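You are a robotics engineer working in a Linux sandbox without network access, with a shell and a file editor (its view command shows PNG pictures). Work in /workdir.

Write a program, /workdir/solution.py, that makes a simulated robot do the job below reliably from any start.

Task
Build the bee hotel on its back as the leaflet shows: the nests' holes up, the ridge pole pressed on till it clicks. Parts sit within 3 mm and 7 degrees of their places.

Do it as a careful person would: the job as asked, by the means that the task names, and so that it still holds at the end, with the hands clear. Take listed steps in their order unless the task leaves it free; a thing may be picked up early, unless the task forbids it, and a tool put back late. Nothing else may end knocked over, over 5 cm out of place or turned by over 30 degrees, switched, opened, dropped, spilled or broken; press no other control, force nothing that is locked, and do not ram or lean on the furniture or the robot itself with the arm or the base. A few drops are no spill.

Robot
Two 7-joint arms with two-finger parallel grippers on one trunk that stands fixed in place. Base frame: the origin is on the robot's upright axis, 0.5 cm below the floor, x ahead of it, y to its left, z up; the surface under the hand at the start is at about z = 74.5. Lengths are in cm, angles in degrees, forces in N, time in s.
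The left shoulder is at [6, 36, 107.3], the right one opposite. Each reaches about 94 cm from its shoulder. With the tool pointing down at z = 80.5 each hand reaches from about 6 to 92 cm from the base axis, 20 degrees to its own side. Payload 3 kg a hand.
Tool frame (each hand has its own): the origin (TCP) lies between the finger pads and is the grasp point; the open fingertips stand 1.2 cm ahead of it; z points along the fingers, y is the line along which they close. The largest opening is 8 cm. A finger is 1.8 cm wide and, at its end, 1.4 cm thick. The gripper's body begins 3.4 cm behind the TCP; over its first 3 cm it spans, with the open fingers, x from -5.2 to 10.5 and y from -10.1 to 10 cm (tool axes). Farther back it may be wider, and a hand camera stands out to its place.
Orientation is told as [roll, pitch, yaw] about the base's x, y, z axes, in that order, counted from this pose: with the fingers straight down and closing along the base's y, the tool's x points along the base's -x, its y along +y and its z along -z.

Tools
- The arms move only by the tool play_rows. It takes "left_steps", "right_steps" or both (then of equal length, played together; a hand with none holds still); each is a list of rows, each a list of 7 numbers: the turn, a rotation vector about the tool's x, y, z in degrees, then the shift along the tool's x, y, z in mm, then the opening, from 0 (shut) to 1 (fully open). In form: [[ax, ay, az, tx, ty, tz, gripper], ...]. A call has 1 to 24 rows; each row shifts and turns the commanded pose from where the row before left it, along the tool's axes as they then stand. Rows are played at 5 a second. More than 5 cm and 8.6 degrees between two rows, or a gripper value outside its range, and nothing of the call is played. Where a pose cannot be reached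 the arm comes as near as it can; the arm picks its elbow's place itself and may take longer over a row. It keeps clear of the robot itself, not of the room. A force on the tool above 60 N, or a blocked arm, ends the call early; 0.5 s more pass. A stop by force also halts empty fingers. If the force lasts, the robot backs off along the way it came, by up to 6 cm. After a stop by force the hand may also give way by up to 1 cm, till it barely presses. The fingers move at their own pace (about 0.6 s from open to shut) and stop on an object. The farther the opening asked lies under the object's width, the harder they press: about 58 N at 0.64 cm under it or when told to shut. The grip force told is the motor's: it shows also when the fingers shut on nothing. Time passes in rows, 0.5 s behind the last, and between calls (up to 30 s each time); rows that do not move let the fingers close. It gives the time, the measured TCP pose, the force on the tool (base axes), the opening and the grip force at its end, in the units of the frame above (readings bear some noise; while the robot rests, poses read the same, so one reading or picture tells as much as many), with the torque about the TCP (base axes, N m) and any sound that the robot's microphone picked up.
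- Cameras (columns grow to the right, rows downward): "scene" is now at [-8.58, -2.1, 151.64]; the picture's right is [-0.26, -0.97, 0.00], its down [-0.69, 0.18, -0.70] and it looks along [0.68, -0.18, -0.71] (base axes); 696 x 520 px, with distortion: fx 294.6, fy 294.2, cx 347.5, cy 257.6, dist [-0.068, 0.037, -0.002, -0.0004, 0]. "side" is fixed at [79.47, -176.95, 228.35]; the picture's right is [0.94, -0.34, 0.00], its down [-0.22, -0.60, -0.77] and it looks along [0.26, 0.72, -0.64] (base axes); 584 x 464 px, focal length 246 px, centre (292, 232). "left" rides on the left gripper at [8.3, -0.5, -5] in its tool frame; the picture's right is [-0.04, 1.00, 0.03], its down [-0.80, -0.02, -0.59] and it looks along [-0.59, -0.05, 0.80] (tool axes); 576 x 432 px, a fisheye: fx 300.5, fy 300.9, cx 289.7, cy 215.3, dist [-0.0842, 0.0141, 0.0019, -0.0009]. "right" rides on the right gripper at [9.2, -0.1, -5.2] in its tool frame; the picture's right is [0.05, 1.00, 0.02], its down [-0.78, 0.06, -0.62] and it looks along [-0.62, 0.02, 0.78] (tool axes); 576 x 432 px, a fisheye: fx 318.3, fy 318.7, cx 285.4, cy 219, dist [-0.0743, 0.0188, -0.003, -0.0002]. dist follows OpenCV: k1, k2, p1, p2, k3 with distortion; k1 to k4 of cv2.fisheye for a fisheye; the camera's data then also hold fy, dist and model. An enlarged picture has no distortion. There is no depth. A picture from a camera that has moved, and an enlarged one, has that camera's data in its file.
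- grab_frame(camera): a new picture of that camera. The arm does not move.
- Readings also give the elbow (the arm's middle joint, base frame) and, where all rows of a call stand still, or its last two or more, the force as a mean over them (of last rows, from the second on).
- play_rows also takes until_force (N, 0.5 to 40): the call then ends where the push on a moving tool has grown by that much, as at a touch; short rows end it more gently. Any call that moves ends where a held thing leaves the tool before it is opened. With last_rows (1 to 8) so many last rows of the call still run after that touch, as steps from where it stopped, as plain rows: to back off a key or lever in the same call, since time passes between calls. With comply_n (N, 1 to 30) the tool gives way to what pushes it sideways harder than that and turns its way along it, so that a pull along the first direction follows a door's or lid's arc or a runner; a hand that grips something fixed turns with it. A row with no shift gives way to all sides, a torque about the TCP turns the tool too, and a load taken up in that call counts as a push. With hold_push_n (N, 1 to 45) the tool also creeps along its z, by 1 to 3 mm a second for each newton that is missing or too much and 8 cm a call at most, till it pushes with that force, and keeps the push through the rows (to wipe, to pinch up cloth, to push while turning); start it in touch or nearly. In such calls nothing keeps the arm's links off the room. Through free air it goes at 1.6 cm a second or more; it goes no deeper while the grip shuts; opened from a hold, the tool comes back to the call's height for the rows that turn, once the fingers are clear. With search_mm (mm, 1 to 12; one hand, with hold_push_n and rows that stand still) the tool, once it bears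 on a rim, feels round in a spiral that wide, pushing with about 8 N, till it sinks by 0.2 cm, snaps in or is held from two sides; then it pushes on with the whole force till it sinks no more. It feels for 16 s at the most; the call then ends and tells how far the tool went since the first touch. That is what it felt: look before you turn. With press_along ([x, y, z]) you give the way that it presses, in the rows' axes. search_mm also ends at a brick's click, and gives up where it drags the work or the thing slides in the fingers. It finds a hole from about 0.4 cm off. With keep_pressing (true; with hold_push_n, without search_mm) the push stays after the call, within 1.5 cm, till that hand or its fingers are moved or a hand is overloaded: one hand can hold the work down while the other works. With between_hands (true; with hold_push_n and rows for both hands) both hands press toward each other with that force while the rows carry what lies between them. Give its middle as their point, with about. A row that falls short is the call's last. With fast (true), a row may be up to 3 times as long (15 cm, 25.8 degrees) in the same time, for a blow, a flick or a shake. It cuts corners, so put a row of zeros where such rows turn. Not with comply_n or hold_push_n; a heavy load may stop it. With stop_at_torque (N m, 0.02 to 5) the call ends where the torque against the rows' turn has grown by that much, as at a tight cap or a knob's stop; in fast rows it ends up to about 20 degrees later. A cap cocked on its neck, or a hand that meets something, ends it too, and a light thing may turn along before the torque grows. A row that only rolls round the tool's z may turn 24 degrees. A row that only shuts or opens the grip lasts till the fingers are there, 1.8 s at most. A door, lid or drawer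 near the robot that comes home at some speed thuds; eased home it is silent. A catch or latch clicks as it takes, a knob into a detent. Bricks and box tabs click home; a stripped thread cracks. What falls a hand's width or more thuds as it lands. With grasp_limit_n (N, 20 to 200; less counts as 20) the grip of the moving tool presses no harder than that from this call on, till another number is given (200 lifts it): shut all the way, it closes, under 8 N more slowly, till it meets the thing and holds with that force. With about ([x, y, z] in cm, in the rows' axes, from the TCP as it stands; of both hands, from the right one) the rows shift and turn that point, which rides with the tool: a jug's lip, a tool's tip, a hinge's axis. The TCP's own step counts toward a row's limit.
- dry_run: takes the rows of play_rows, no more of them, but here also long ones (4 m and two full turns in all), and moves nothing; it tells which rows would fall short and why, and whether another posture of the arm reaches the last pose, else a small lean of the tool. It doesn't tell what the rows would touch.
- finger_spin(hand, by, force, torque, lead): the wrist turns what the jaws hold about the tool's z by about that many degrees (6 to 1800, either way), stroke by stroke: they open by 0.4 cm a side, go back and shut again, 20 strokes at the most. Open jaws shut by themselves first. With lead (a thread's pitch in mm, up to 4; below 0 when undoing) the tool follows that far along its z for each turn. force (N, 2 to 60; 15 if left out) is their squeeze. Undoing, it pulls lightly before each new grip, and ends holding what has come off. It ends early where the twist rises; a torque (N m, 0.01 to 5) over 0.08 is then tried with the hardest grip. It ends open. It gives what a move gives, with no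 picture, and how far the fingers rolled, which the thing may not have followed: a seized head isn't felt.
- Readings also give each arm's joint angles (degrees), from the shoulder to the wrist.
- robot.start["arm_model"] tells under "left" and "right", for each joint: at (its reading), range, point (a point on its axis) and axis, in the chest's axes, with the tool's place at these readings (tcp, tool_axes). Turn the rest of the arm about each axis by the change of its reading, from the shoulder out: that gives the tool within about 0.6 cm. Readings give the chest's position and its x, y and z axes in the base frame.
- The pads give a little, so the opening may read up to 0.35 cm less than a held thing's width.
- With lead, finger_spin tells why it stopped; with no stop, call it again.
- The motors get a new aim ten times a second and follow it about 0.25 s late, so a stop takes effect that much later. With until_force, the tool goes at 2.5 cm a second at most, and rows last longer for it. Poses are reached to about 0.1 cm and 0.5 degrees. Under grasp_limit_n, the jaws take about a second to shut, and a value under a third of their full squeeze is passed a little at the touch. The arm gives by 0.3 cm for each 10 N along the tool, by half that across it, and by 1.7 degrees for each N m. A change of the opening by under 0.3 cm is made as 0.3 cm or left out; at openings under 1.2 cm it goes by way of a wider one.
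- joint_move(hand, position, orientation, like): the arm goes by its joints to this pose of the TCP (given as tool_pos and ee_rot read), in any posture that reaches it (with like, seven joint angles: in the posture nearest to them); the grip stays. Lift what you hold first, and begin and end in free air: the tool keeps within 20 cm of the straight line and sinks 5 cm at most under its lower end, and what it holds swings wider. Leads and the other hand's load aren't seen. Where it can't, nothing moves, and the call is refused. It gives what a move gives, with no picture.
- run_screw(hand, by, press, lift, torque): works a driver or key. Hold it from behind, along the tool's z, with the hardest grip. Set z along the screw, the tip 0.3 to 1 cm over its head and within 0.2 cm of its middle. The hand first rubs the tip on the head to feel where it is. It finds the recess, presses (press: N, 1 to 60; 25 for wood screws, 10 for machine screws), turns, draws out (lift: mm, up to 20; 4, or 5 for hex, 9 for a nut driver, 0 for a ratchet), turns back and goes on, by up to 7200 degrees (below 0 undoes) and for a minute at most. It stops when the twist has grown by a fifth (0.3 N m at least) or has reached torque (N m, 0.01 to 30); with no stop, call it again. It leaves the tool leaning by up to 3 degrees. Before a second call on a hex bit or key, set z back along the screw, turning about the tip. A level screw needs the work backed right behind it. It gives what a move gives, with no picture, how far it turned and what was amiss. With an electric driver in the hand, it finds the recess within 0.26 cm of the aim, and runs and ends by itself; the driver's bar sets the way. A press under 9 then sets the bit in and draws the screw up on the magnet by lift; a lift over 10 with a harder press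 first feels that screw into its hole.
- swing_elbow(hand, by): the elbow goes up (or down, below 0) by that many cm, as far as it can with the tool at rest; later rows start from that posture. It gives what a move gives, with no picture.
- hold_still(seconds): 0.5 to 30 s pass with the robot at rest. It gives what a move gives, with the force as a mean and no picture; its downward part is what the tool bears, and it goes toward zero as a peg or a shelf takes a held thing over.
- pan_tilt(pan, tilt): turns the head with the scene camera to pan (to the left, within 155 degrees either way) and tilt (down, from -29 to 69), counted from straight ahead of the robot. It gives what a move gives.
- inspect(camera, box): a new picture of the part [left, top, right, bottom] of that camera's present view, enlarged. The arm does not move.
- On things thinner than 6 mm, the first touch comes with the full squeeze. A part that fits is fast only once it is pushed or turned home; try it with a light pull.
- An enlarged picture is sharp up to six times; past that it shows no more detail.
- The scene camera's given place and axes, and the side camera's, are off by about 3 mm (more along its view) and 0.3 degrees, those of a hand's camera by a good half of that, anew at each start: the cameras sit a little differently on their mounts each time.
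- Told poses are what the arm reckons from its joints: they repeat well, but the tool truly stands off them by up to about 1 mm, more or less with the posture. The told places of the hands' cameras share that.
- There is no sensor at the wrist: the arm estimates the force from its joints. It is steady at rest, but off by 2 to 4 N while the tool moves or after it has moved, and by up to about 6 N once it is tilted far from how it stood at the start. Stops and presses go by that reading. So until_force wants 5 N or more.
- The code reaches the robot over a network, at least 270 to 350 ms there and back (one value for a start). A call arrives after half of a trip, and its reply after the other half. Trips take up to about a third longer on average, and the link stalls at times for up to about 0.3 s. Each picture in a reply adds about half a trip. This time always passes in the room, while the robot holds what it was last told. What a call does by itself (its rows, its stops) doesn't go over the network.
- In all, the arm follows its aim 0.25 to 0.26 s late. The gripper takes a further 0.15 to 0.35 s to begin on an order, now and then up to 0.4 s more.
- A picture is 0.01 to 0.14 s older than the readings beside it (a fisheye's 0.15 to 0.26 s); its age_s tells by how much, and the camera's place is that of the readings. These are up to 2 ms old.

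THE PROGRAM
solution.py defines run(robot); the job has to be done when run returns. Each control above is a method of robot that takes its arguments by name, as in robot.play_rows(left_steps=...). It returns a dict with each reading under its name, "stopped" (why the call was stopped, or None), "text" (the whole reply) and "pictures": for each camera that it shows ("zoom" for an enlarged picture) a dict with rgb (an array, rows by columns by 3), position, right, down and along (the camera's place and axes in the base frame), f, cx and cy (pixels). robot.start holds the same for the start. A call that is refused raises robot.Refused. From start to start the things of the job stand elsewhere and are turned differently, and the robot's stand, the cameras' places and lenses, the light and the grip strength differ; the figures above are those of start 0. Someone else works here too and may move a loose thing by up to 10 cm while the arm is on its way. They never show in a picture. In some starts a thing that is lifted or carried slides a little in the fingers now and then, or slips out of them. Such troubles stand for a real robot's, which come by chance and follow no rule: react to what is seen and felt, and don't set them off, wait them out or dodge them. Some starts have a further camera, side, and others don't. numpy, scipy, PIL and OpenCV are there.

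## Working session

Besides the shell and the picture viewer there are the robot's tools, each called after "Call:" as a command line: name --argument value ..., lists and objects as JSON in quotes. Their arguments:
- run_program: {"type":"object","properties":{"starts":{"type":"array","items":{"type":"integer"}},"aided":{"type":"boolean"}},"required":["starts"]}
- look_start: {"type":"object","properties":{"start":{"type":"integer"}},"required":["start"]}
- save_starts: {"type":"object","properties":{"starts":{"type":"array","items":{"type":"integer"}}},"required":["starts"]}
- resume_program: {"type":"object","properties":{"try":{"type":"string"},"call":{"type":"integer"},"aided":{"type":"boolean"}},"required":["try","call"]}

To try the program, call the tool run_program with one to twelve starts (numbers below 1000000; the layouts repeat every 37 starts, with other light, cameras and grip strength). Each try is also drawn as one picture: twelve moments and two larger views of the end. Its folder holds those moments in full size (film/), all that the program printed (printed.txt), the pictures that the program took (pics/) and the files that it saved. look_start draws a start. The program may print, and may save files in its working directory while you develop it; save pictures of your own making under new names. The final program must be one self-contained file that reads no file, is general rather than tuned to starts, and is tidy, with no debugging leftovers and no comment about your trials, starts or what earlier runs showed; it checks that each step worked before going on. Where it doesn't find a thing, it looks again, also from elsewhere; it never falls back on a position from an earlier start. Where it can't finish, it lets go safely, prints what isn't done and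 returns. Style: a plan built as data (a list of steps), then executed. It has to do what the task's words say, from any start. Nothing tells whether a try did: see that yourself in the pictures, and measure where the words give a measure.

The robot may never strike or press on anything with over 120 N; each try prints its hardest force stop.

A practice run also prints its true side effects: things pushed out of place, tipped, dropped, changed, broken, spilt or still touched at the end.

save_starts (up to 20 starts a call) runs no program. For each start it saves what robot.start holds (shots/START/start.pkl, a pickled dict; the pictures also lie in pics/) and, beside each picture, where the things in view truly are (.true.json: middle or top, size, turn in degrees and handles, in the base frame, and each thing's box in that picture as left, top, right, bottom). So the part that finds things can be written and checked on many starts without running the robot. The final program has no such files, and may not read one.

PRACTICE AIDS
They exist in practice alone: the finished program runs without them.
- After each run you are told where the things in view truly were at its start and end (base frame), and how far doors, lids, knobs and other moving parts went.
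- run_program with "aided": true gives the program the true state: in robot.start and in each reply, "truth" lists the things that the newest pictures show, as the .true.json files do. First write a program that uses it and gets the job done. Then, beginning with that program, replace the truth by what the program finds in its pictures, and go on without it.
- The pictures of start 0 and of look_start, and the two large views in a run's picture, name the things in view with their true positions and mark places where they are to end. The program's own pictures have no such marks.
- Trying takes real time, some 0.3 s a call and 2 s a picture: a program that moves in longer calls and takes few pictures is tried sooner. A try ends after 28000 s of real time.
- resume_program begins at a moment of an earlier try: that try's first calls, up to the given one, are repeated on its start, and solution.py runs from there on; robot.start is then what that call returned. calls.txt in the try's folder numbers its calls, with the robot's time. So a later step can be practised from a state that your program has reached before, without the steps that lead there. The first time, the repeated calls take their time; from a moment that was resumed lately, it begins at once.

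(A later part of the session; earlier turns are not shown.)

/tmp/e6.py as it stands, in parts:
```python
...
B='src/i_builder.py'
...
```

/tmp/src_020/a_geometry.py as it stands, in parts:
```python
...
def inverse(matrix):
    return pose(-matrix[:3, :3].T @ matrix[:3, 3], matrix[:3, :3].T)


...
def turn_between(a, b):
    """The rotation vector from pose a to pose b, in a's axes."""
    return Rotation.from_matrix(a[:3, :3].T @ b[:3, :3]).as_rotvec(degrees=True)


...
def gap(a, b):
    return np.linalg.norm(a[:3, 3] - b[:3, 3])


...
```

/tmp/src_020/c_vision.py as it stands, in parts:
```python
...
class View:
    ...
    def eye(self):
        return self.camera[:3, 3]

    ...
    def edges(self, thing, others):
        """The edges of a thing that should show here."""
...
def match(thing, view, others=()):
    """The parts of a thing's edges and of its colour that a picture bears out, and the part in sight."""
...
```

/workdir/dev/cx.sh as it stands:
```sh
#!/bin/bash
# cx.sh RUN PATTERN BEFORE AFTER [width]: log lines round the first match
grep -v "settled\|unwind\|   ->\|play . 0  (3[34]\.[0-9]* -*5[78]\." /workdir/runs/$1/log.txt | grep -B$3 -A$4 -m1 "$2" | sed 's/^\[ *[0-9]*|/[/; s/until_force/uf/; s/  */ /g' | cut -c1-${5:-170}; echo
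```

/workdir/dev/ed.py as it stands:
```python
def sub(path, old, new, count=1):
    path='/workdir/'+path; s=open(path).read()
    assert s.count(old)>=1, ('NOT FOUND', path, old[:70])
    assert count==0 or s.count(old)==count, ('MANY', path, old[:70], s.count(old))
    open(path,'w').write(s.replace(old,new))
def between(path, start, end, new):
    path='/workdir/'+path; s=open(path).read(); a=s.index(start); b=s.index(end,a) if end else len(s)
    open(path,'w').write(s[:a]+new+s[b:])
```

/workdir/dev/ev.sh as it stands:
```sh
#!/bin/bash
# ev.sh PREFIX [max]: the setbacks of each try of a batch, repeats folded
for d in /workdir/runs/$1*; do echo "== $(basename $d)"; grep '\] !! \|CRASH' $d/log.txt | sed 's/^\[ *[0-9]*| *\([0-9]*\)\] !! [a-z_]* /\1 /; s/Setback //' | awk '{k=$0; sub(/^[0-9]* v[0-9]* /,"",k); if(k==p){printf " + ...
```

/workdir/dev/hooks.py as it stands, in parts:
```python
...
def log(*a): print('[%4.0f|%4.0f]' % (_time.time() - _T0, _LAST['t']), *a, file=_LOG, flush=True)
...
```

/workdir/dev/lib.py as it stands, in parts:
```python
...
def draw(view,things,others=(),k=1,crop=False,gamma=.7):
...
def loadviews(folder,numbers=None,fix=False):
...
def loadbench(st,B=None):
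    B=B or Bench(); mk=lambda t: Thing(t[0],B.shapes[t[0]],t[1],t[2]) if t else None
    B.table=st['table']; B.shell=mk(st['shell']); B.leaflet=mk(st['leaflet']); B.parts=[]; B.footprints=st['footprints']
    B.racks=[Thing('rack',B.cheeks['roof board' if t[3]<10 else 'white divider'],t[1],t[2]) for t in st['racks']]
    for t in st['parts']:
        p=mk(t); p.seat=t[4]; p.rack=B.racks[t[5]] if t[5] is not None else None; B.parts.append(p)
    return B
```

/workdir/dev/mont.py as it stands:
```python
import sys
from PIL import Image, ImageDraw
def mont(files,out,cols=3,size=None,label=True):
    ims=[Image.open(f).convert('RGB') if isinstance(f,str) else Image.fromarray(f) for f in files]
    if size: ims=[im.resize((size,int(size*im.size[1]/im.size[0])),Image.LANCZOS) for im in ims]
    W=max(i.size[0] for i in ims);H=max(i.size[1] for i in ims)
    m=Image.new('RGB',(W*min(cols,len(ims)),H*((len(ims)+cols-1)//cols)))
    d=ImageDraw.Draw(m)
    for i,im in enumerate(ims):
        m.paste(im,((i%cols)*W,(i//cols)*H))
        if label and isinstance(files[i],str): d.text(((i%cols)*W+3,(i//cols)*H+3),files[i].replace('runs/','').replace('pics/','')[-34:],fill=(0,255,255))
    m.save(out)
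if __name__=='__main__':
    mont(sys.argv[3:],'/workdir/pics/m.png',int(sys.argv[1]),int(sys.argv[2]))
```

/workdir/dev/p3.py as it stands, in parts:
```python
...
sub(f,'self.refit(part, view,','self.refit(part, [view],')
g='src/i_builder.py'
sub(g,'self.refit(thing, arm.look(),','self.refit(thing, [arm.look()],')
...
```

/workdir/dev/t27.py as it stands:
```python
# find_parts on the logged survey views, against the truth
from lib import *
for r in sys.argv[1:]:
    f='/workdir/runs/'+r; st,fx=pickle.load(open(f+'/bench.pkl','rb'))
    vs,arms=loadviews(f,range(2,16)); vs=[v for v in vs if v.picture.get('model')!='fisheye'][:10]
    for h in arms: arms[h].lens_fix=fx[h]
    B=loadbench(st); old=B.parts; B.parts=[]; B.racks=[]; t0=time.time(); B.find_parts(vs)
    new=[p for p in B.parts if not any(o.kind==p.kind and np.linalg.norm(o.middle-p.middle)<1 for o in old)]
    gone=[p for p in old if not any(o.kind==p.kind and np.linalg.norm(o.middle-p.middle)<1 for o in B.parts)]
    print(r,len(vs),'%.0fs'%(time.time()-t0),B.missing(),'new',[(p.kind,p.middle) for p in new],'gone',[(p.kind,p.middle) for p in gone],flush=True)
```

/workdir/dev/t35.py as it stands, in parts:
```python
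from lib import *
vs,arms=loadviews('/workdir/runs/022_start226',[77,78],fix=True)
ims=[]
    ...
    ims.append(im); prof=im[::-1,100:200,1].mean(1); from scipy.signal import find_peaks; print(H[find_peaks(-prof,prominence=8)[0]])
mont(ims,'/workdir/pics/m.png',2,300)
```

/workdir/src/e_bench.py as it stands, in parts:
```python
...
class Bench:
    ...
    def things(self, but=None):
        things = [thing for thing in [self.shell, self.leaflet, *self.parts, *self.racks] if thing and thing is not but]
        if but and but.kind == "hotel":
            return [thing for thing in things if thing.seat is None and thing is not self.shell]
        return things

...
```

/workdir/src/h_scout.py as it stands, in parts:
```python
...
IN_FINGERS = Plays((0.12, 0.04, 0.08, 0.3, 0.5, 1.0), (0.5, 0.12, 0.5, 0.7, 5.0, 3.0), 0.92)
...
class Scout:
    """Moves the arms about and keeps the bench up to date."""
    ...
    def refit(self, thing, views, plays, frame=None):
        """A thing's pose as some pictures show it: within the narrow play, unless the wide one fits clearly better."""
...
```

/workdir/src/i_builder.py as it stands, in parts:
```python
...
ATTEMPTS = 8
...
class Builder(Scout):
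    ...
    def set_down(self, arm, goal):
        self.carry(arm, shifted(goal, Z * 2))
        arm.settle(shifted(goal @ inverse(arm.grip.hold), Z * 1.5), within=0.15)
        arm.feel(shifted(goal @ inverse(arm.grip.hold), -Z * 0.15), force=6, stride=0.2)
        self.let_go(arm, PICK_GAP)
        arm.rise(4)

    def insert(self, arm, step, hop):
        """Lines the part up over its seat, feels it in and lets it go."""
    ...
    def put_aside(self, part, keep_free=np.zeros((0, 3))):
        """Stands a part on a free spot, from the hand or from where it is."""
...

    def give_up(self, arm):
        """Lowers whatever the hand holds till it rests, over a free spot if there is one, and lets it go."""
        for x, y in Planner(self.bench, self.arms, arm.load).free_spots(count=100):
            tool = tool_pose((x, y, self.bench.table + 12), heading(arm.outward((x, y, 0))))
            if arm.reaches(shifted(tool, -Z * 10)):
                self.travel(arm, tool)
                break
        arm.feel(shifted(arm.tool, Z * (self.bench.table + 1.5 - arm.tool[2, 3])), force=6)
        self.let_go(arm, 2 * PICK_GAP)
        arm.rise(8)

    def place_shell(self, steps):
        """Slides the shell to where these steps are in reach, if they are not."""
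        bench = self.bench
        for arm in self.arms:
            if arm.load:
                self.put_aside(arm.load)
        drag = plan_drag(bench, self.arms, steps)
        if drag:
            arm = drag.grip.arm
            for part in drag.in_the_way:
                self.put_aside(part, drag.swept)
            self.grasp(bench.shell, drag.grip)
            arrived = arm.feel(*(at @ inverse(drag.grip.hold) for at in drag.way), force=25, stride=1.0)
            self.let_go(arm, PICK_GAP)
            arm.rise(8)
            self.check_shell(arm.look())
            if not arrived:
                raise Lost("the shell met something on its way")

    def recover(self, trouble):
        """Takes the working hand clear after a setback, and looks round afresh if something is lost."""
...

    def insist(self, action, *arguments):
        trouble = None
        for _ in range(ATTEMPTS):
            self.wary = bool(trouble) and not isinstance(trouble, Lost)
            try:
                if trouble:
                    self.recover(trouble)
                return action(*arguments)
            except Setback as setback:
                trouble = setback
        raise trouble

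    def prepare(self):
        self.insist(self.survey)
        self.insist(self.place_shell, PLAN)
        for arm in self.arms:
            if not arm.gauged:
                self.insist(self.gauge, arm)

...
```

```bash
cd /workdir/dev && cat > t36.py <<'E'
# in-hand refit offline: t36.py RUN KIND views...
from lib import *
vs,arms=loadviews('/workdir/runs/'+sys.argv[1],[int(a) for a in sys.argv[3:]],fix=True); ims=[]
for v in vs:
    S=Scout.__new__(Scout); S.bench=B=loadbench(v.d['state']); S.arms=[]
    p=min([q for q in B.parts if q.kind==sys.argv[2] and q.seat is None],key=lambda q:gap(q.at,v.tool))
    try:
        r=S.refit(p,[v],IN_FINGERS,v.tool); d=inverse(v.tool)@r@inverse(p.at)@v.tool; p.at=r
        print(v.number,d[:3,3],turn_between(np.eye(4),d),np.array(match(p,v,B.things(but=p))),len(v.edges(p,B.things(but=p)).points),'pitch %.1f'%np.degrees(np.arcsin((inverse(r)@v.tool)[2,0])),(inverse(r)@v.tool)[:3,3])
    except Lost: print(v.number,'lost')
    ims.append(draw(v,[p],B.things(but=p),k=2,crop=True))
mont(ims,'/workdir/pics/m.png',4,400)
E
python t36.py 022_start226 'cane bundle' 74 78 79 80 82 84 86 88
```

```text
74 [-0.06 -0.   -0.04] [-0.15  0.06  0.06] [0.95 0.76 1.  ] 207 pitch -0.1 [-0.01  0.05  5.7 ]
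78 [-0.05 -0.01 -0.07] [ 0.    0.19 -0.  ] [0.85 1.   1.  ] 66 pitch -18.2 [-0.02  0.01  5.44]
79 [ 0.02 -0.01 -0.02] [ 0.01  0.12 -0.02] [0.86 1.   1.  ] 66 pitch -18.2 [0.02 0.   5.41]
80 [ 0.19  0.08 -0.03] [ 0.25 -3.41 -1.5 ] [0.79 0.99 1.  ] 66 pitch -19.8 [-0.13  0.04  5.51]
82 [ 0.74  0.17 -0.48] [-0.05 -1.48  0.61] [0.86 1.   1.  ] 66 pitch -19.9 [-0.13  0.06  5.5 ]
84 [ 0.62  0.21 -0.61] [0.01 2.41 0.22] [0.74 1.   1.  ] 72 pitch -26.6 [-0.1   0.04  5.47]
86 [ 0.18  0.09 -0.78] [-0.11  3.74  0.87] [0.69 0.99 0.97] 67 pitch -29.6 [-0.44  0.25  5.62]
88 [0.28 0.08 0.57] [0.91 1.67 0.77] [0.52 0.93 0.96] 61 pitch -27.6 [-0.97  0.43  6.85]
```

View /workdir/pics/m.png

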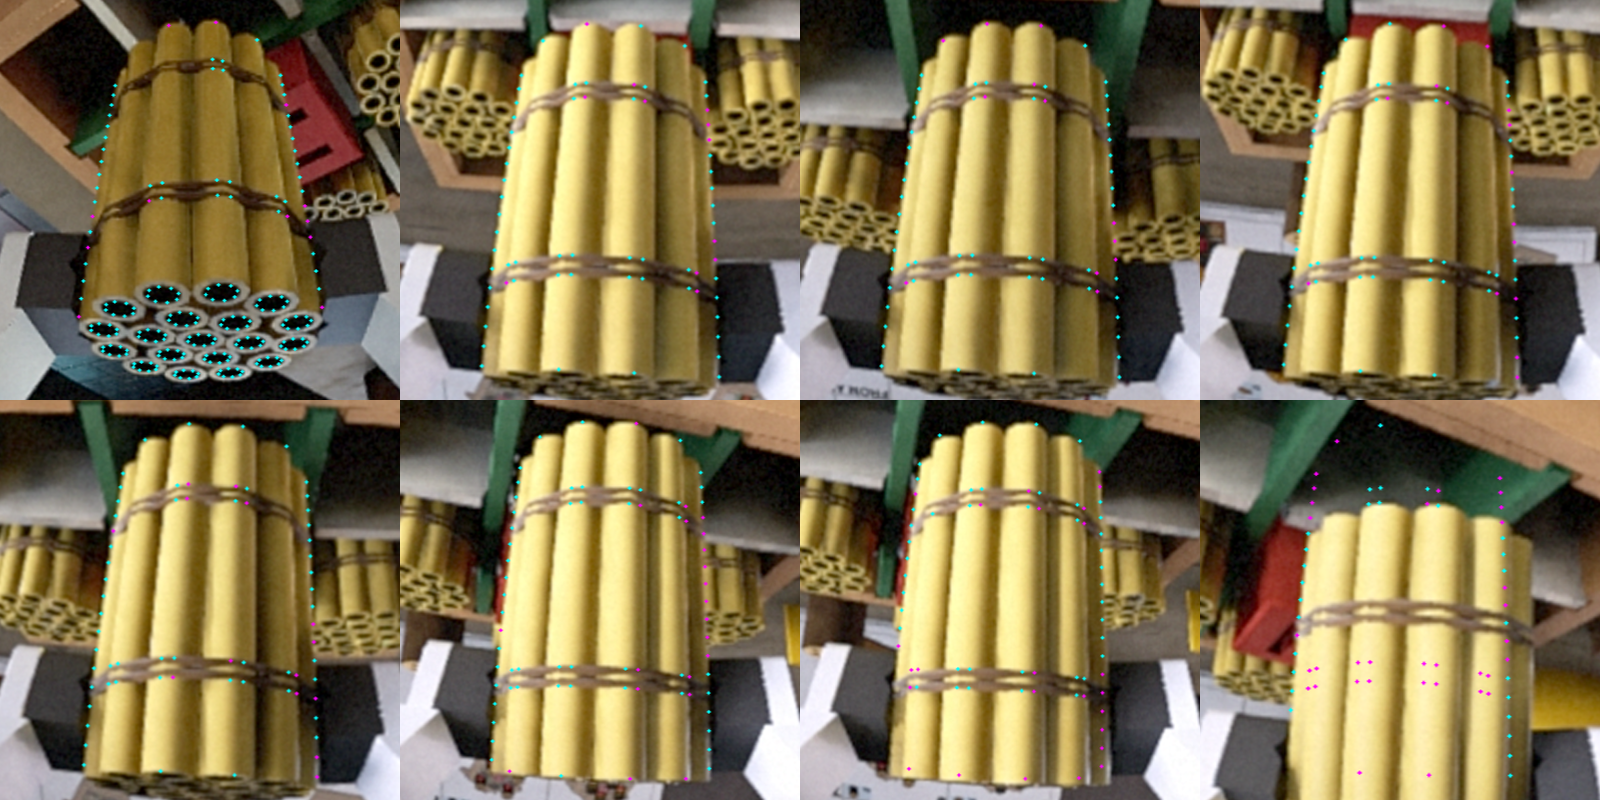

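```bash
cd /workdir/dev && cat > /tmp/e1.py <<'E'
import sys; sys.path.insert(0,'/workdir/dev')
from ed import *
sub('src/i_builder.py','-Z * 0.15), force=6, stride=0.2)','-Z * (3.0 if self.wary else 0.15)), force=6, stride=0.2)')
between('src/i_builder.py','    def insist(','    def prepare(','''    def insist(self, action, *arguments):
        """Does something, and again after a setback; after every third one, a load is put down for a fresh grip."""
        trouble = None
        for attempt in range(ATTEMPTS):
            self.wary = bool(trouble) and not isinstance(trouble, Lost)
            try:
                if trouble:
                    self.recover(trouble)
                if attempt % 3 == 0:
                    self.free_hands()
                return action(*arguments)
            except Setback as setback:
                trouble = setback
        raise trouble

''')
sub('src/i_builder.py','''        bench = self.bench
        for arm in self.arms:
            if arm.load:
                self.put_aside(arm.load)
        drag =''','''        bench = self.bench
        self.free_hands()
        drag =''')
sub('src/i_builder.py','''    def give_up(self, arm):''','''    def free_hands(self):
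        for arm in self.arms:
            if arm.load:
                self.put_aside(arm.load)

    def give_up(self, arm):''')
E
python /tmp/e1.py; python t27.py 022_start225 022_start226 020_start196; cd ..; dev/build.sh dev/hooks.py
```

```text
022_start225 10 31s {} new [] gone []
022_start226 10 36s {} new [] gone []
020_start196 10 36s {} new [] gone []
2102 solution.py
```

Call:
run_program --starts '[234,235,237,238,239,240,241,242,244]'

```text
start 234: the program ran to its end; ended at 1965 s after 903 calls; force stops 0; side effects: none; picture: runs/023_start234/film.png
truly, at the start (base frame, cm): bee hotel shell middle [75.2, -4.9, 76.8], turned -177.0 degrees; slotted divider middle [61.3, 19.8, 76.9], turned -75.0 degrees; slotted divider middle [57.7, 18.8, 76.9], turned 105.0 degrees; slotted divider middle [54.0, 17.9, 76.9], turned -75.0 degrees; slotted divider middle [64.9, 20.8, 76.9], turned 105.0 degrees; drilled log middle [62.4, -25.0, 77.1], turned 27.0 degrees; cane bundle middle [55.3, -10.4, 77.1], turned 83.0 degrees; drilled log middle [82.2, -29.1, 77.1], turned -18.0 degrees; cane bundle middle [60.6, -41.6, 77.1], turned -67.0 degrees; slotted nest block middle [57.3, -31.8, 77.1], turned 50.0 degrees; cane bundle middle [71.8, -26.6, 77.1], turned 120.0 degrees; drilled log middle [74.8, -53.3, 77.1], turned -106.0 degrees; cane bundle middle [79.6, -43.0, 77.1], turned 179.0 degrees; drilled log middle [68.9, -38.3, 77.1], turned -27.0 degrees; gable block middle [81.3, 24.0, 76.1], turned 159.0 degrees; roof board middle [54.6, 35.0, 78.3], turned 92.0 degrees
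truly, at the end (base frame, cm): bee hotel shell middle [63.0, -3.9, 76.8], turned 138.0 degrees; slotted divider middle [63.6, -3.2, 77.4], turned -42.0 degrees; slotted divider middle [66.7, 0.2, 77.4], turned 138.0 degrees; slotted divider middle [66.8, -3.0, 77.4], turned -132.0 degrees; slotted divider middle [63.4, 0.0, 77.4], turned 48.0 degrees; drilled log middle [71.5, -1.2, 78.4], turned -98.0 degrees; cane bundle middle [61.8, 1.5, 78.4], turned -163.0 degrees; drilled log middle [64.7, 4.9, 78.4], turned 78.0 degrees; cane bundle middle [68.5, -4.5, 78.4], turned 18.0 degrees; slotted nest block middle [65.2, -1.5, 78.4], turned 138.0 degrees; cane bundle middle [62.2, -4.8, 78.4], turned 18.0 degrees; drilled log middle [65.5, -7.7, 78.4], turned 19.0 degrees; cane bundle middle [68.2, 2.0, 78.4], turned 109.0 degrees; drilled log middle [58.8, -1.8, 78.4], turned -129.0 degrees; gable block middle [79.5, 19.4, 76.0], turned 155.0 degrees; roof board middle [54.6, 35.0, 78.3], turned 92.0 degrees
Stopped, as no gable block is to be had. Not built in: gable block, roof board, roof board, ridge pole.

start 235: the program ran to its end; ended at 1066 s after 481 calls; force stops 0; side effects: none; picture: runs/023_start235/film.png
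truly, at the start (base frame, cm): bee hotel shell middle [70.6, -3.8, 75.7], turned -93.0 degrees; slotted divider middle [53.3, 12.8, 75.8], turned 101.0 degrees; slotted divider middle [57.0, 13.5, 75.8], turned 101.0 degrees; slotted divider middle [60.6, 14.2, 75.8], turned 101.0 degrees; slotted divider middle [64.3, 14.8, 75.8], turned 101.0 degrees; drilled log middle [90.8, -20.9, 76.0], turned -23.0 degrees; cane bundle middle [53.7, -3.1, 76.0], turned -121.0 degrees; drilled log middle [77.8, -26.4, 76.0], turned 78.0 degrees; cane bundle middle [71.1, -28.1, 76.0], turned -8.0 degrees; slotted nest block middle [68.4, -44.4, 76.0], turned -61.0 degrees; cane bundle middle [77.9, -16.0, 76.0], turned -17.0 degrees; drilled log middle [77.0, -35.5, 76.0], turned -46.0 degrees; cane bundle middle [57.0, -13.7, 76.0], turned 44.0 degrees; drilled log middle [59.5, -29.0, 76.0], turned -44.0 degrees; gable block middle [67.1, 37.8, 75.1], turned -81.0 degrees; roof board middle [53.8, 31.5, 77.3], turned 133.0 degrees
truly, at the end (base frame, cm): bee hotel shell middle [67.5, -5.0, 75.7], turned -2.0 degrees; slotted divider middle [67.3, -10.4, 76.4], turned -2.0 degrees; slotted divider middle [67.5, -6.0, 76.4], turned -2.0 degrees; slotted divider middle [65.2, -8.1, 76.4], turned 88.0 degrees; slotted divider middle [69.7, -8.3, 76.4], turned 88.0 degrees; drilled log middle [72.0, -3.9, 77.3], turned -63.0 degrees; cane bundle middle [67.6, -3.9, 77.3], turned -125.0 degrees; drilled log middle [62.6, -12.4, 77.3], turned 56.0 degrees; cane bundle middle [67.4, -12.6, 77.3], turned -60.0 degrees; slotted nest block middle [67.4, -8.2, 77.3], turned 178.0 degrees; cane bundle middle [71.9, -8.3, 77.3], turned -61.0 degrees; drilled log middle [63.3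, -3.5, 77.3], turned -31.0 degrees; cane bundle middle [63.0, -8.0, 77.3], turned -3.0 degrees; drilled log middle [71.8, -12.8, 77.3], turned -34.0 degrees; gable block middle [67.8, 1.2, 76.4], turned -2.0 degrees; roof board middle [73.2, 1.2, 77.8], turned 148.0 degrees
The bee hotel is built.

start 237: the program ran to its end; ended at 1008 s after 465 calls; force stops 0; side effects: none; picture: runs/023_start237/film.png
truly, at the start (base frame, cm): bee hotel shell middle [70.2, -10.2, 77.8], turned -67.0 degrees; slotted divider middle [58.3, 14.6, 77.9], turned 114.0 degrees; slotted divider middle [51.0, 11.2, 77.9], turned -66.0 degrees; slotted divider middle [62.0, 16.2, 77.9], turned -66.0 degrees; slotted divider middle [54.7, 12.9, 77.9], turned 114.0 degrees; drilled log middle [86.9, -25.2, 78.1], turned -149.0 degrees; cane bundle middle [61.7, -51.4, 78.1], turned -62.0 degrees; drilled log middle [79.5, -42.1, 78.1], turned 158.0 degrees; cane bundle middle [62.8, -27.7, 78.1], turned -147.0 degrees; slotted nest block middle [59.1, -35.5, 78.1], turned -52.0 degrees; cane bundle middle [75.1, -51.3, 78.1], turned 80.0 degrees; drilled log middle [66.7, -34.8, 78.1], turned -160.0 degrees; cane bundle middle [72.3, -32.9, 78.1], turned 129.0 degrees; drilled log middle [55.4, -18.0, 78.1], turned 0.0 degrees; gable block middle [70.9, 15.8, 77.0], turned 107.0 degrees; roof board middle [50.8, 32.9, 79.4], turned 93.0 degrees
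truly, at the end (base frame, cm): bee hotel shell middle [65.4, -4.5, 77.8], turned -8.0 degrees; slotted divider middle [65.2, -5.6, 78.5], turned -8.0 degrees; slotted divider middle [64.6, -10.3, 78.5], turned 172.0 degrees; slotted divider middle [62.5, -7.6, 78.5], turned -98.0 degrees; slotted divider middle [67.3, -8.3, 78.5], turned 82.0 degrees; drilled log middle [70.3, -3.9, 79.5], turned 85.0 degrees; cane bundle middle [60.2, -7.2, 79.5], turned -68.0 degrees; drilled log middle [60.8, -2.5, 79.5], turned 172.0 degrees; cane bundle middle [69.6, -8.6, 79.5], turned 171.0 degrees; slotted nest block middle [64.8, -7.9, 79.5], turned 172.0 degrees; cane bundle middle [64.1, -12.7, 79.5], turned 50.0 degrees; drilled log middle [68.9, -13.4, 79.5], turned -157.0 degrees; cane bundle middle [65.6, -3.3, 79.5], turned 128.0 degrees; drilled log middle [59.6, -12.0, 79.5], turned -6.0 degrees; gable block middle [66.4, 2.2, 78.5], turned -8.0 degrees; roof board middle [60.6, 3.2, 80.0], turned 22.0 degrees
The bee hotel is built.

start 238: the program ran to its end; ended at 1100 s after 486 calls; force stops 0; side effects: none; picture: runs/023_start238/film.png
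truly, at the start (base frame, cm): bee hotel shell middle [67.3, 11.2, 76.8], turned -68.0 degrees; slotted divider middle [52.6, 26.2, 76.9], turned -75.0 degrees; slotted divider middle [49.0, 25.2, 76.9], turned 105.0 degrees; slotted divider middle [45.3, 24.2, 76.9], turned -75.0 degrees; slotted divider middle [56.3, 27.2, 76.9], turned 105.0 degrees; drilled log middle [63.0, -9.1, 77.1], turned -16.0 degrees; cane bundle middle [63.2, -23.8, 77.1], turned 4.0 degrees; drilled log middle [85.5, -30.6, 77.1], turned -22.0 degrees; cane bundle middle [51.7, 2.5, 77.1], turned -44.0 degrees; slotted nest block middle [55.2, -5.4, 77.1], turned 58.0 degrees; cane bundle middle [60.9, -16.5, 77.1], turned -96.0 degrees; drilled log middle [72.1, -43.1, 77.1], turned 68.0 degrees; cane bundle middle [57.0, -28.0, 77.1], turned 163.0 degrees; drilled log middle [79.8, -9.5, 77.1], turned -104.0 degrees; gable block middle [65.5, 49.9, 76.1], turned 108.0 degrees; roof board middle [45.0, 41.7, 78.3], turned 98.0 degrees
truly, at the end (base frame, cm): bee hotel shell middle [67.2, 11.2, 76.8], turned -69.0 degrees; slotted divider middle [66.2, 10.8, 77.4], turned -69.0 degrees; slotted divider middle [62.1, 9.2, 77.4], turned 111.0 degrees; slotted divider middle [63.3, 12.1, 77.4], turned -159.0 degrees; slotted divider middle [65.0, 7.9, 77.4], turned 21.0 degrees; drilled log middle [58.3, 12.6, 78.4], turned -37.0 degrees; cane bundle middle [62.6, 14.1, 78.4], turned -39.0 degrees; drilled log middle [70.1, 7.5, 78.4], turned -10.0 degrees; cane bundle middle [65.9, 5.8, 78.4], turned -128.0 degrees; slotted nest block middle [64.2, 10.1, 78.4], turned -69.0 degrees; cane bundle middle [68.3, 11.5, 78.4], turned 169.0 degrees; drilled log middle [66.7, 15.8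, 78.4], turned 25.0 degrees; cane bundle middle [59.9, 8.3, 78.4], turned 51.0 degrees; drilled log middle [61.7, 4.1, 78.4], turned 171.0 degrees; gable block middle [73.1, 13.6, 77.4], turned -68.0 degrees; roof board middle [71.2, 18.7, 78.9], turned 141.0 degrees
The bee hotel is built.

start 239: the program ran to its end; ended at 1157 s after 515 calls; force stops 0; side effects: none; picture: runs/023_start239/film.png
truly, at the start (base frame, cm): bee hotel shell middle [71.7, 6.8, 76.0], turned -90.0 degrees; slotted divider middle [47.0, 27.5, 76.1], turned -95.0 degrees; slotted divider middle [50.8, 27.2, 76.1], turned 85.0 degrees; slotted divider middle [54.6, 26.8, 76.1], turned 85.0 degrees; slotted divider middle [58.5, 26.5, 76.1], turned 85.0 degrees; drilled log middle [67.2, -20.7, 76.2], turned 37.0 degrees; cane bundle middle [77.1, -15.8, 76.2], turned 141.0 degrees; drilled log middle [76.7, -24.6, 76.2], turned -27.0 degrees; cane bundle middle [51.6, -9.2, 76.2], turned -66.0 degrees; slotted nest block middle [50.4, 12.3, 76.2], turned 45.0 degrees; cane bundle middle [73.8, -38.0, 76.2], turned -91.0 degrees; drilled log middle [69.5, -25.7, 76.2], turned 126.0 degrees; cane bundle middle [54.1, -27.0, 76.2], turned 50.0 degrees; drilled log middle [50.8, 2.8, 76.2], turned 12.0 degrees; gable block middle [68.5, 53.4, 75.3], turned 169.0 degrees; roof board middle [47.4, 41.6, 77.5], turned 95.0 degrees
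truly, at the end (base frame, cm): bee hotel shell middle [63.0, 5.3, 76.0], turned -119.0 degrees; slotted divider middle [58.1, 8.0, 76.6], turned -119.0 degrees; slotted divider middle [62.0, 5.8, 76.6], turned 61.0 degrees; slotted divider middle [61.2, 8.9, 76.6], turned 151.0 degrees; slotted divider middle [58.9, 4.9, 76.6], turned 151.0 degrees; drilled log middle [53.9, 5.2, 77.6], turned -87.0 degrees; cane bundle middle [64.0, 4.6, 77.6], turned 15.0 degrees; drilled log middle [66.2, 8.7, 77.6], turned -148.0 degrees; cane bundle middle [57.8, 2.9, 77.6], turned -179.0 degrees; slotted nest block middle [60.1, 6.9, 77.6], turned 61.0 degrees; cane bundle middle [56.1, 9.2, 77.6], turned 118.0 degrees; drilled log middle [61.8, 0.6, 77.6], turned 89.0 degrees; cane bundle middle [62.2, 10.8, 77.6], turned -43.0 degrees; drilled log middle [58.4, 13.2, 77.6], turned -29.0 degrees; gable block middle [68.5, 2.1, 76.6], turned -119.0 degrees; roof board middle [71.5, 7.0, 78.1], turned 91.0 degrees
The bee hotel is built.

start 240: the program ran to its end; ended at 1158 s after 499 calls; force stops 0; side effects: none; picture: runs/023_start240/film.png
truly, at the start (base frame, cm): bee hotel shell middle [78.5, 5.9, 75.9], turned -87.0 degrees; slotted divider middle [64.8, 27.8, 76.0], turned 99.0 degrees; slotted divider middle [68.6, 28.4, 76.0], turned 99.0 degrees; slotted divider middle [57.4, 26.5, 76.0], turned 99.0 degrees; slotted divider middle [61.1, 27.1, 76.0], turned 99.0 degrees; drilled log middle [86.0, -14.6, 76.2], turned 131.0 degrees; cane bundle middle [81.1, -18.6, 76.2], turned -151.0 degrees; drilled log middle [67.6, -7.2, 76.2], turned 178.0 degrees; cane bundle middle [58.0, 14.1, 76.2], turned 0.0 degrees; slotted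 nest block middle [90.1, -24.7, 76.2], turned -106.0 degrees; cane bundle middle [80.7, -9.5, 76.2], turned -32.0 degrees; drilled log middle [68.2, -21.9, 76.2], turned 99.0 degrees; cane bundle middle [82.4, -34.0, 76.2], turned -69.0 degrees; drilled log middle [63.6, -31.0, 76.2], turned 98.0 degrees; gable block middle [75.1, 45.1, 75.2], turned 30.0 degrees; roof board middle [60.3, 42.1, 77.4], turned 94.0 degrees
truly, at the end (base frame, cm): bee hotel shell middle [65.8, -3.5, 75.9], turned -12.0 degrees; slotted divider middle [65.6, -4.6, 76.5], turned 168.0 degrees; slotted divider middle [64.6, -8.9, 76.5], turned -12.0 degrees; slotted divider middle [62.9, -6.3, 76.5], turned 78.0 degrees; drilled log middle [70.3, -3.2, 77.5], turned 174.0 degrees; cane bundle middle [66.0, -2.5, 77.5], turned -160.0 degrees; drilled log middle [68.6, -12.1, 77.5], turned 168.0 degrees; cane bundle middle [60.7, -5.7, 77.5], turned -13.0 degrees; slotted nest block middle [65.1, -6.8, 77.5], turned 168.0 degrees; cane bundle middle [69.6, -7.7, 77.5], turned -44.0 degrees; drilled log middle [59.6, -10.2, 77.5], turned 48.0 degrees; cane bundle middle [64.1, -11.2, 77.5], turned -132.0 degrees; drilled log middle [61.7, -1.4, 77.5], turned 107.0 degrees; gable block middle [67.1, 2.6, 76.5], turned -12.0 degrees; roof board middle [72.5, 1.6, 78.0], turned 137.0 degrees; roof board middle [61.9, 3.9, 78.0], turned 18.0 degrees
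The bee hotel is built.

start 241: the program ran to its end; ended at 1165 s after 525 calls; force stops 0; side effects: none; picture: runs/023_start241/film.png
truly, at the start (base frame, cm): bee hotel shell middle [66.2, -18.6, 77.3], turned -101.0 degrees; slotted divider middle [66.2, 5.0, 77.4], turned -113.0 degrees; slotted divider middle [69.7, 3.5, 77.4], turned 67.0 degrees; slotted divider middle [62.7, 6.5, 77.4], turned 67.0 degrees; slotted divider middle [59.2, 7.9, 77.4], turned -113.0 degrees; drilled log middle [72.5, -43.7, 77.6], turned -160.0 degrees; cane bundle middle [40.9, -36.1, 77.6], turned -76.0 degrees; drilled log middle [58.7, -36.9, 77.6], turned 77.0 degrees; cane bundle middle [71.7, -60.5, 77.6], turned 130.0 degrees; slotted nest block middle [46.0, -26.7, 77.6], turned -164.0 degrees; cane bundle middle [46.8, -57.4, 77.6], turned -99.0 degrees; drilled log middle [55.5, -58.0, 77.6], turned -79.0 degrees; cane bundle middle [67.9, -40.9, 77.6], turned 45.0 degrees; drilled log middle [47.2, -37.5, 77.6], turned 165.0 degrees; gable block middle [46.0, -11.6, 76.7], turned 105.0 degrees; roof board middle [62.4, 26.9, 78.9], turned 111.0 degrees
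truly, at the end (base frame, cm): bee hotel shell middle [61.6, -15.1, 77.3], turned 1.0 degrees; slotted divider middle [61.6, -20.7, 78.0], turned -179.0 degrees; slotted divider middle [61.6, -16.2, 78.0], turned 1.0 degrees; slotted divider middle [63.9, -18.4, 78.0], turned 91.0 degrees; slotted divider middle [59.3, -18.5, 78.0], turned -89.0 degrees; drilled log middle [66.0, -13.8, 78.9], turned -148.0 degrees; cane bundle middle [61.7, -14.0, 78.9], turned -25.0 degrees; drilled log middle [57.0, -23.1, 78.9], turned 57.0 degrees; cane bundle middle [61.5, -22.9, 78.9], turned 122.0 degrees; slotted nest block middle [61.6, -18.4, 78.9], turned -179.0 degrees; cane bundle middle [57.0, -18.4, 78.9], turned -125.0 degrees; drilled log middle [57.1, -13.8, 78.9], turned -30.0 degrees; cane bundle middle [66.1, -18.3, 78.9], turned 31.0 degrees; drilled log middle [66.2, -22.9, 78.9], turned -177.0 degrees; gable block middle [61.5, -8.8, 78.0], turned 0.0 degrees; roof board middle [67.0, -8.6, 79.5], turned 150.0 degrees
The bee hotel is built.

start 242: the program ran to its end; ended at 1010 s after 458 calls; force stops 0; side effects: none; picture: runs/023_start242/film.png
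truly, at the start (base frame, cm): bee hotel shell middle [74.2, -4.4, 77.2], turned -119.0 degrees; slotted divider middle [61.1, 20.7, 77.3], turned 88.0 degrees; slotted divider middle [68.5, 20.4, 77.3], turned -92.0 degrees; slotted divider middle [64.8, 20.5, 77.3], turned -92.0 degrees; slotted divider middle [72.2, 20.2, 77.3], turned 88.0 degrees; drilled log middle [60.9, -33.8, 77.5], turned 4.0 degrees; cane bundle middle [51.7, -13.3, 77.5], turned -62.0 degrees; drilled log middle [56.8, -45.0, 77.5], turned -158.0 degrees; cane bundle middle [54.2, 1.9, 77.5], turned 98.0 degrees; slotted nest block middle [64.6, -52.6, 77.5], turned -121.0 degrees; cane bundle middle [50.1, -34.0, 77.5], turned 46.0 degrees; drilled log middle [72.9, -37.4, 77.5], turned -112.0 degrees; cane bundle middle [85.7, -25.1, 77.5], turned 158.0 degrees; drilled log middle [74.9, -31.5, 77.5], turned 160.0 degrees; gable block middle [78.3, 37.1, 76.6], turned -148.0 degrees; roof board middle [53.8, 37.6, 78.8], turned 105.0 degrees
truly, at the end (base frame, cm): bee hotel shell middle [66.0, -2.2, 77.2], turned -14.0 degrees; slotted divider middle [64.6, -7.4, 77.9], turned 166.0 degrees; slotted divider middle [65.7, -3.2, 77.9], turned -14.0 degrees; slotted divider middle [67.4, -5.8, 77.9], turned -104.0 degrees; slotted divider middle [63.0, -4.7, 77.9], turned 76.0 degrees; drilled log middle [68.4, -10.6, 78.8], turned 15.0 degrees; cane bundle middle [66.4, -1.2, 78.8], turned -137.0 degrees; drilled log middle [62.0, 0.2, 78.8], turned -159.0 degrees; cane bundle middle [69.6, -6.3, 78.8], turned 45.0 degrees; slotted nest block middle [65.3, -5.3, 78.8], turned 166.0 degrees; cane bundle middle [64.2, -9.5, 78.8], turned -11.0 degrees; drilled log middle [70.6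, -2.0, 78.8], turned -130.0 degrees; cane bundle middle [60.9, -4.1, 78.8], turned 155.0 degrees; drilled log middle [59.8, -8.4, 78.8], turned 103.0 degrees; gable block middle [67.5, 3.9, 77.9], turned -14.0 degrees; roof board middle [72.8, 2.6, 79.3], turned 135.0 degrees
The bee hotel is built.

start 244: the program ran to its end; ended at 1073 s after 472 calls; force stops 0; side effects: none; picture: runs/023_start244/film.png
truly, at the start (base frame, cm): bee hotel shell middle [71.2, -4.0, 76.2], turned -96.0 degrees; slotted divider middle [57.9, 16.0, 76.3], turned 94.0 degrees; slotted divider middle [66.1, 16.6, 76.3], turned 94.0 degrees; slotted divider middle [62.0, 16.3, 76.3], turned 94.0 degrees; slotted divider middle [70.1, 16.8, 76.3], turned 94.0 degrees; drilled log middle [67.4, -26.4, 76.5], turned 113.0 degrees; cane bundle middle [70.4, -48.2, 76.5], turned -45.0 degrees; drilled log middle [63.1, -35.6, 76.5], turned 84.0 degrees; cane bundle middle [50.2, -11.8, 76.5], turned -156.0 degrees; slotted nest block middle [49.8, -36.9, 76.5], turned 110.0 degrees; cane bundle middle [78.2, -40.2, 76.5], turned 137.0 degrees; drilled log middle [70.7, -32.1, 76.5], turned 168.0 degrees; cane bundle middle [76.2, -22.8, 76.5], turned -95.0 degrees; drilled log middle [55.6, -29.1, 76.5], turned 7.0 degrees; gable block middle [78.7, 18.0, 75.5], turned -101.0 degrees; roof board middle [54.3, 38.2, 77.9], turned 89.0 degrees
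truly, at the end (base frame, cm): bee hotel shell middle [57.2, -3.8, 76.2], turned -96.0 degrees; slotted divider middle [56.1, -3.7, 76.9], turned 84.0 degrees; slotted divider middle [51.2, -3.2, 76.9], turned 84.0 degrees; slotted divider middle [53.4, -5.9, 76.9], turned -6.0 degrees; slotted divider middle [53.9, -1.0, 76.9], turned 174.0 degrees; drilled log middle [48.2, -7.8, 77.9], turned 21.0 degrees; cane bundle middle [48.9, -2.9, 77.9], turned -154.0 degrees; drilled log middle [59.0, 0.8, 77.9], turned -5.0 degrees; cane bundle middle [53.2, -8.2, 77.9], turned 99.0 degrees; slotted nest block middle [53.7, -3.4, 77.9], turned 85.0 degrees; cane bundle middle [54.1, 1.4, 77.9], turned 69.0 degrees; drilled log middle [58.0, -8.7, 77.9], turned 170.0 degrees; cane bundle middle [58.4, -3.9, 77.9], turned 144.0 degrees; drilled log middle [49.4, 2.0, 77.9], turned -5.0 degrees; gable block middle [64.0, -4.6, 76.9], turned -96.0 degrees; roof board middle [63.6, -10.5, 78.5], turned 54.0 degrees
The bee hotel is built.
```

```bash
cd /workdir; cat > dev/end.sh <<'E'
#!/bin/bash
# end.sh PREFIX: per try, the sounds, the worst seen height, and the last press
for d in /workdir/runs/$1*; do echo "$(basename $d) $(grep -o "'heard': '[a-z, ]*'" $d/log.txt | cut -d"'" -f4 | tr '\n' ';') maxproud $(grep ' proud' $d/log.txt | awk '{print $NF}' | sort -g | tail -1) felt $(grep ' felt' $d/log.txt | awk '{printf "%s ",$NF}') $(grep snap $d/log.txt | grep -o "{'[hu][on].*} (\|F \[[^]]*\]" | tr '\n' ' ') real $(tail -1 $d/log.txt | cut -c2-5)"; done
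E
chmod +x dev/end.sh; dev/ev.sh 023; dev/end.sh 023; dev/cx.sh 023_start234 "STEP \[13\]" 0 24 170
```

```text
== 023_start234
809 v106 Lost the gable block slipped out of the fingers
961 v136 Lost no gable block is to be had +v166 +v196 +v226 +v256 +v286 +v316
== 023_start235

== 023_start237

== 023_start238

== 023_start239
835 v104 Lost the gable block is not where it should be
== 023_start240
150 v24 Lost the drilled log is not where it should be
== 023_start241
978 v125 Lost the ridge pole slipped out of the fingers
== 023_start242

== 023_start244

023_start234  maxproud 0.05 felt   real 2197
023_start235 snap; maxproud 0.05 felt 0.06  {'hold_push_n': 35} ( F [-6.4  0.2 35.6]  real 1466
023_start237 snap; maxproud 0.06 felt 0.03  {'until_force': 8.0} ( F [-0.4 -0.5  0.2]  real 1455
023_start238 snap; maxproud 0.04 felt -0.06  {'hold_push_n': 35} ( F [-5.8  2.8 34.8]  real 1408
023_start239 snap; maxproud 0.04 felt -0.02  {'hold_push_n': 35} ( F [-7.9 -5.1 34.3]  real 1489
023_start240 snap; maxproud 0.12 felt 0.10  {'until_force': 8.0} ( F [ 3.8 -2.2 -0.7]  real 1558
023_start241 snap; maxproud 0.05 felt -0.04  {'hold_push_n': 20} ( F [-4.  1. 19.]  real 1634
023_start242 snap; maxproud 0.03 felt -0.01  {'hold_push_n': 45} ( F [-5.4 -1.9 44.6]  real 1340
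023_start244 snap; maxproud 0.06 felt -0.03  {'until_force': 8.0} ( F [2.  2.  0.9]  real 1334
[ 787] STEP [13] gable block
[ 787] hop [80.96 23.26 76.09] ('seat', 'left', 'cost 4.7 short 1.75', 'pitch -0', '(0.00 10.23 1.40|yaw 0.0 tilt 0.0)')
[ 800] refit gable block v106 [0.27 0.64 0.04] [-0. 0. 0.2] [0.92 0.98 1. ] 191
[ 805] play l 12 {'uf': 8.0} (81.29 23.87 78.25|yaw -21.6 tilt 0.3) F [-0.2 0. 2.1] open 5.3 
[ 807] play l 0 (81.29 23.88 78.25|yaw -21.6 tilt 0.4) F [-0.1 0.1 1.9] open 3.78 
[ 809] hop [81.3 23.88 78.62] ('seat', 'left', 'cost 4.8 short 1.75', 'pitch 0', '(0.00 10.23 1.40|yaw 0.0 tilt 0.0)')
[ 809] !! build v106 Lost the gable block slipped out of the fingers
[ 809] !!! RECOVER Lost the gable block slipped out of the fingers
[ 812] play l 0 (80.31 22.59 86.87|yaw -22.2 tilt 0.2) F [-0.3 1.1 0.3] open 3.12 
[ 961] survey done; missing {'gable block': 1}
[ 961] STEP [13] gable block
[ 961] !! build v136 Lost no gable block is to be had
[ 961] !!! RECOVER Lost no gable block is to be had
[ 972] play r 0 (43.01 -20.03 117.00|yaw 0.0 tilt 0.1) F [-0.2 2. 0.4] open 8.0 
[1125] survey done; missing {'gable block': 1}
[1125] STEP [13] gable block
[1125] !! build v166 Lost no gable block is to be had
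[1125] !!! RECOVER Lost no gable block is to be had
[1140] play r 0 (43.03 -20.00 117.07|yaw 0.0 tilt 0.2) F [ 1.2 0.9 -0.5] open 8.0 
[1286] survey done; missing {'gable block': 1}
[1286] STEP [13] gable block
[1286] !! build v196 Lost no gable block is to be had
[1286] !!! RECOVER Lost no gable block is to be had
[1298] play r 0 (42.98 -19.98 116.98|yaw 0.1 tilt 0.1) F [ 1.6 0.6 -0.1] open 8.0 
[1446] survey done; missing {'gable block': 1}
```

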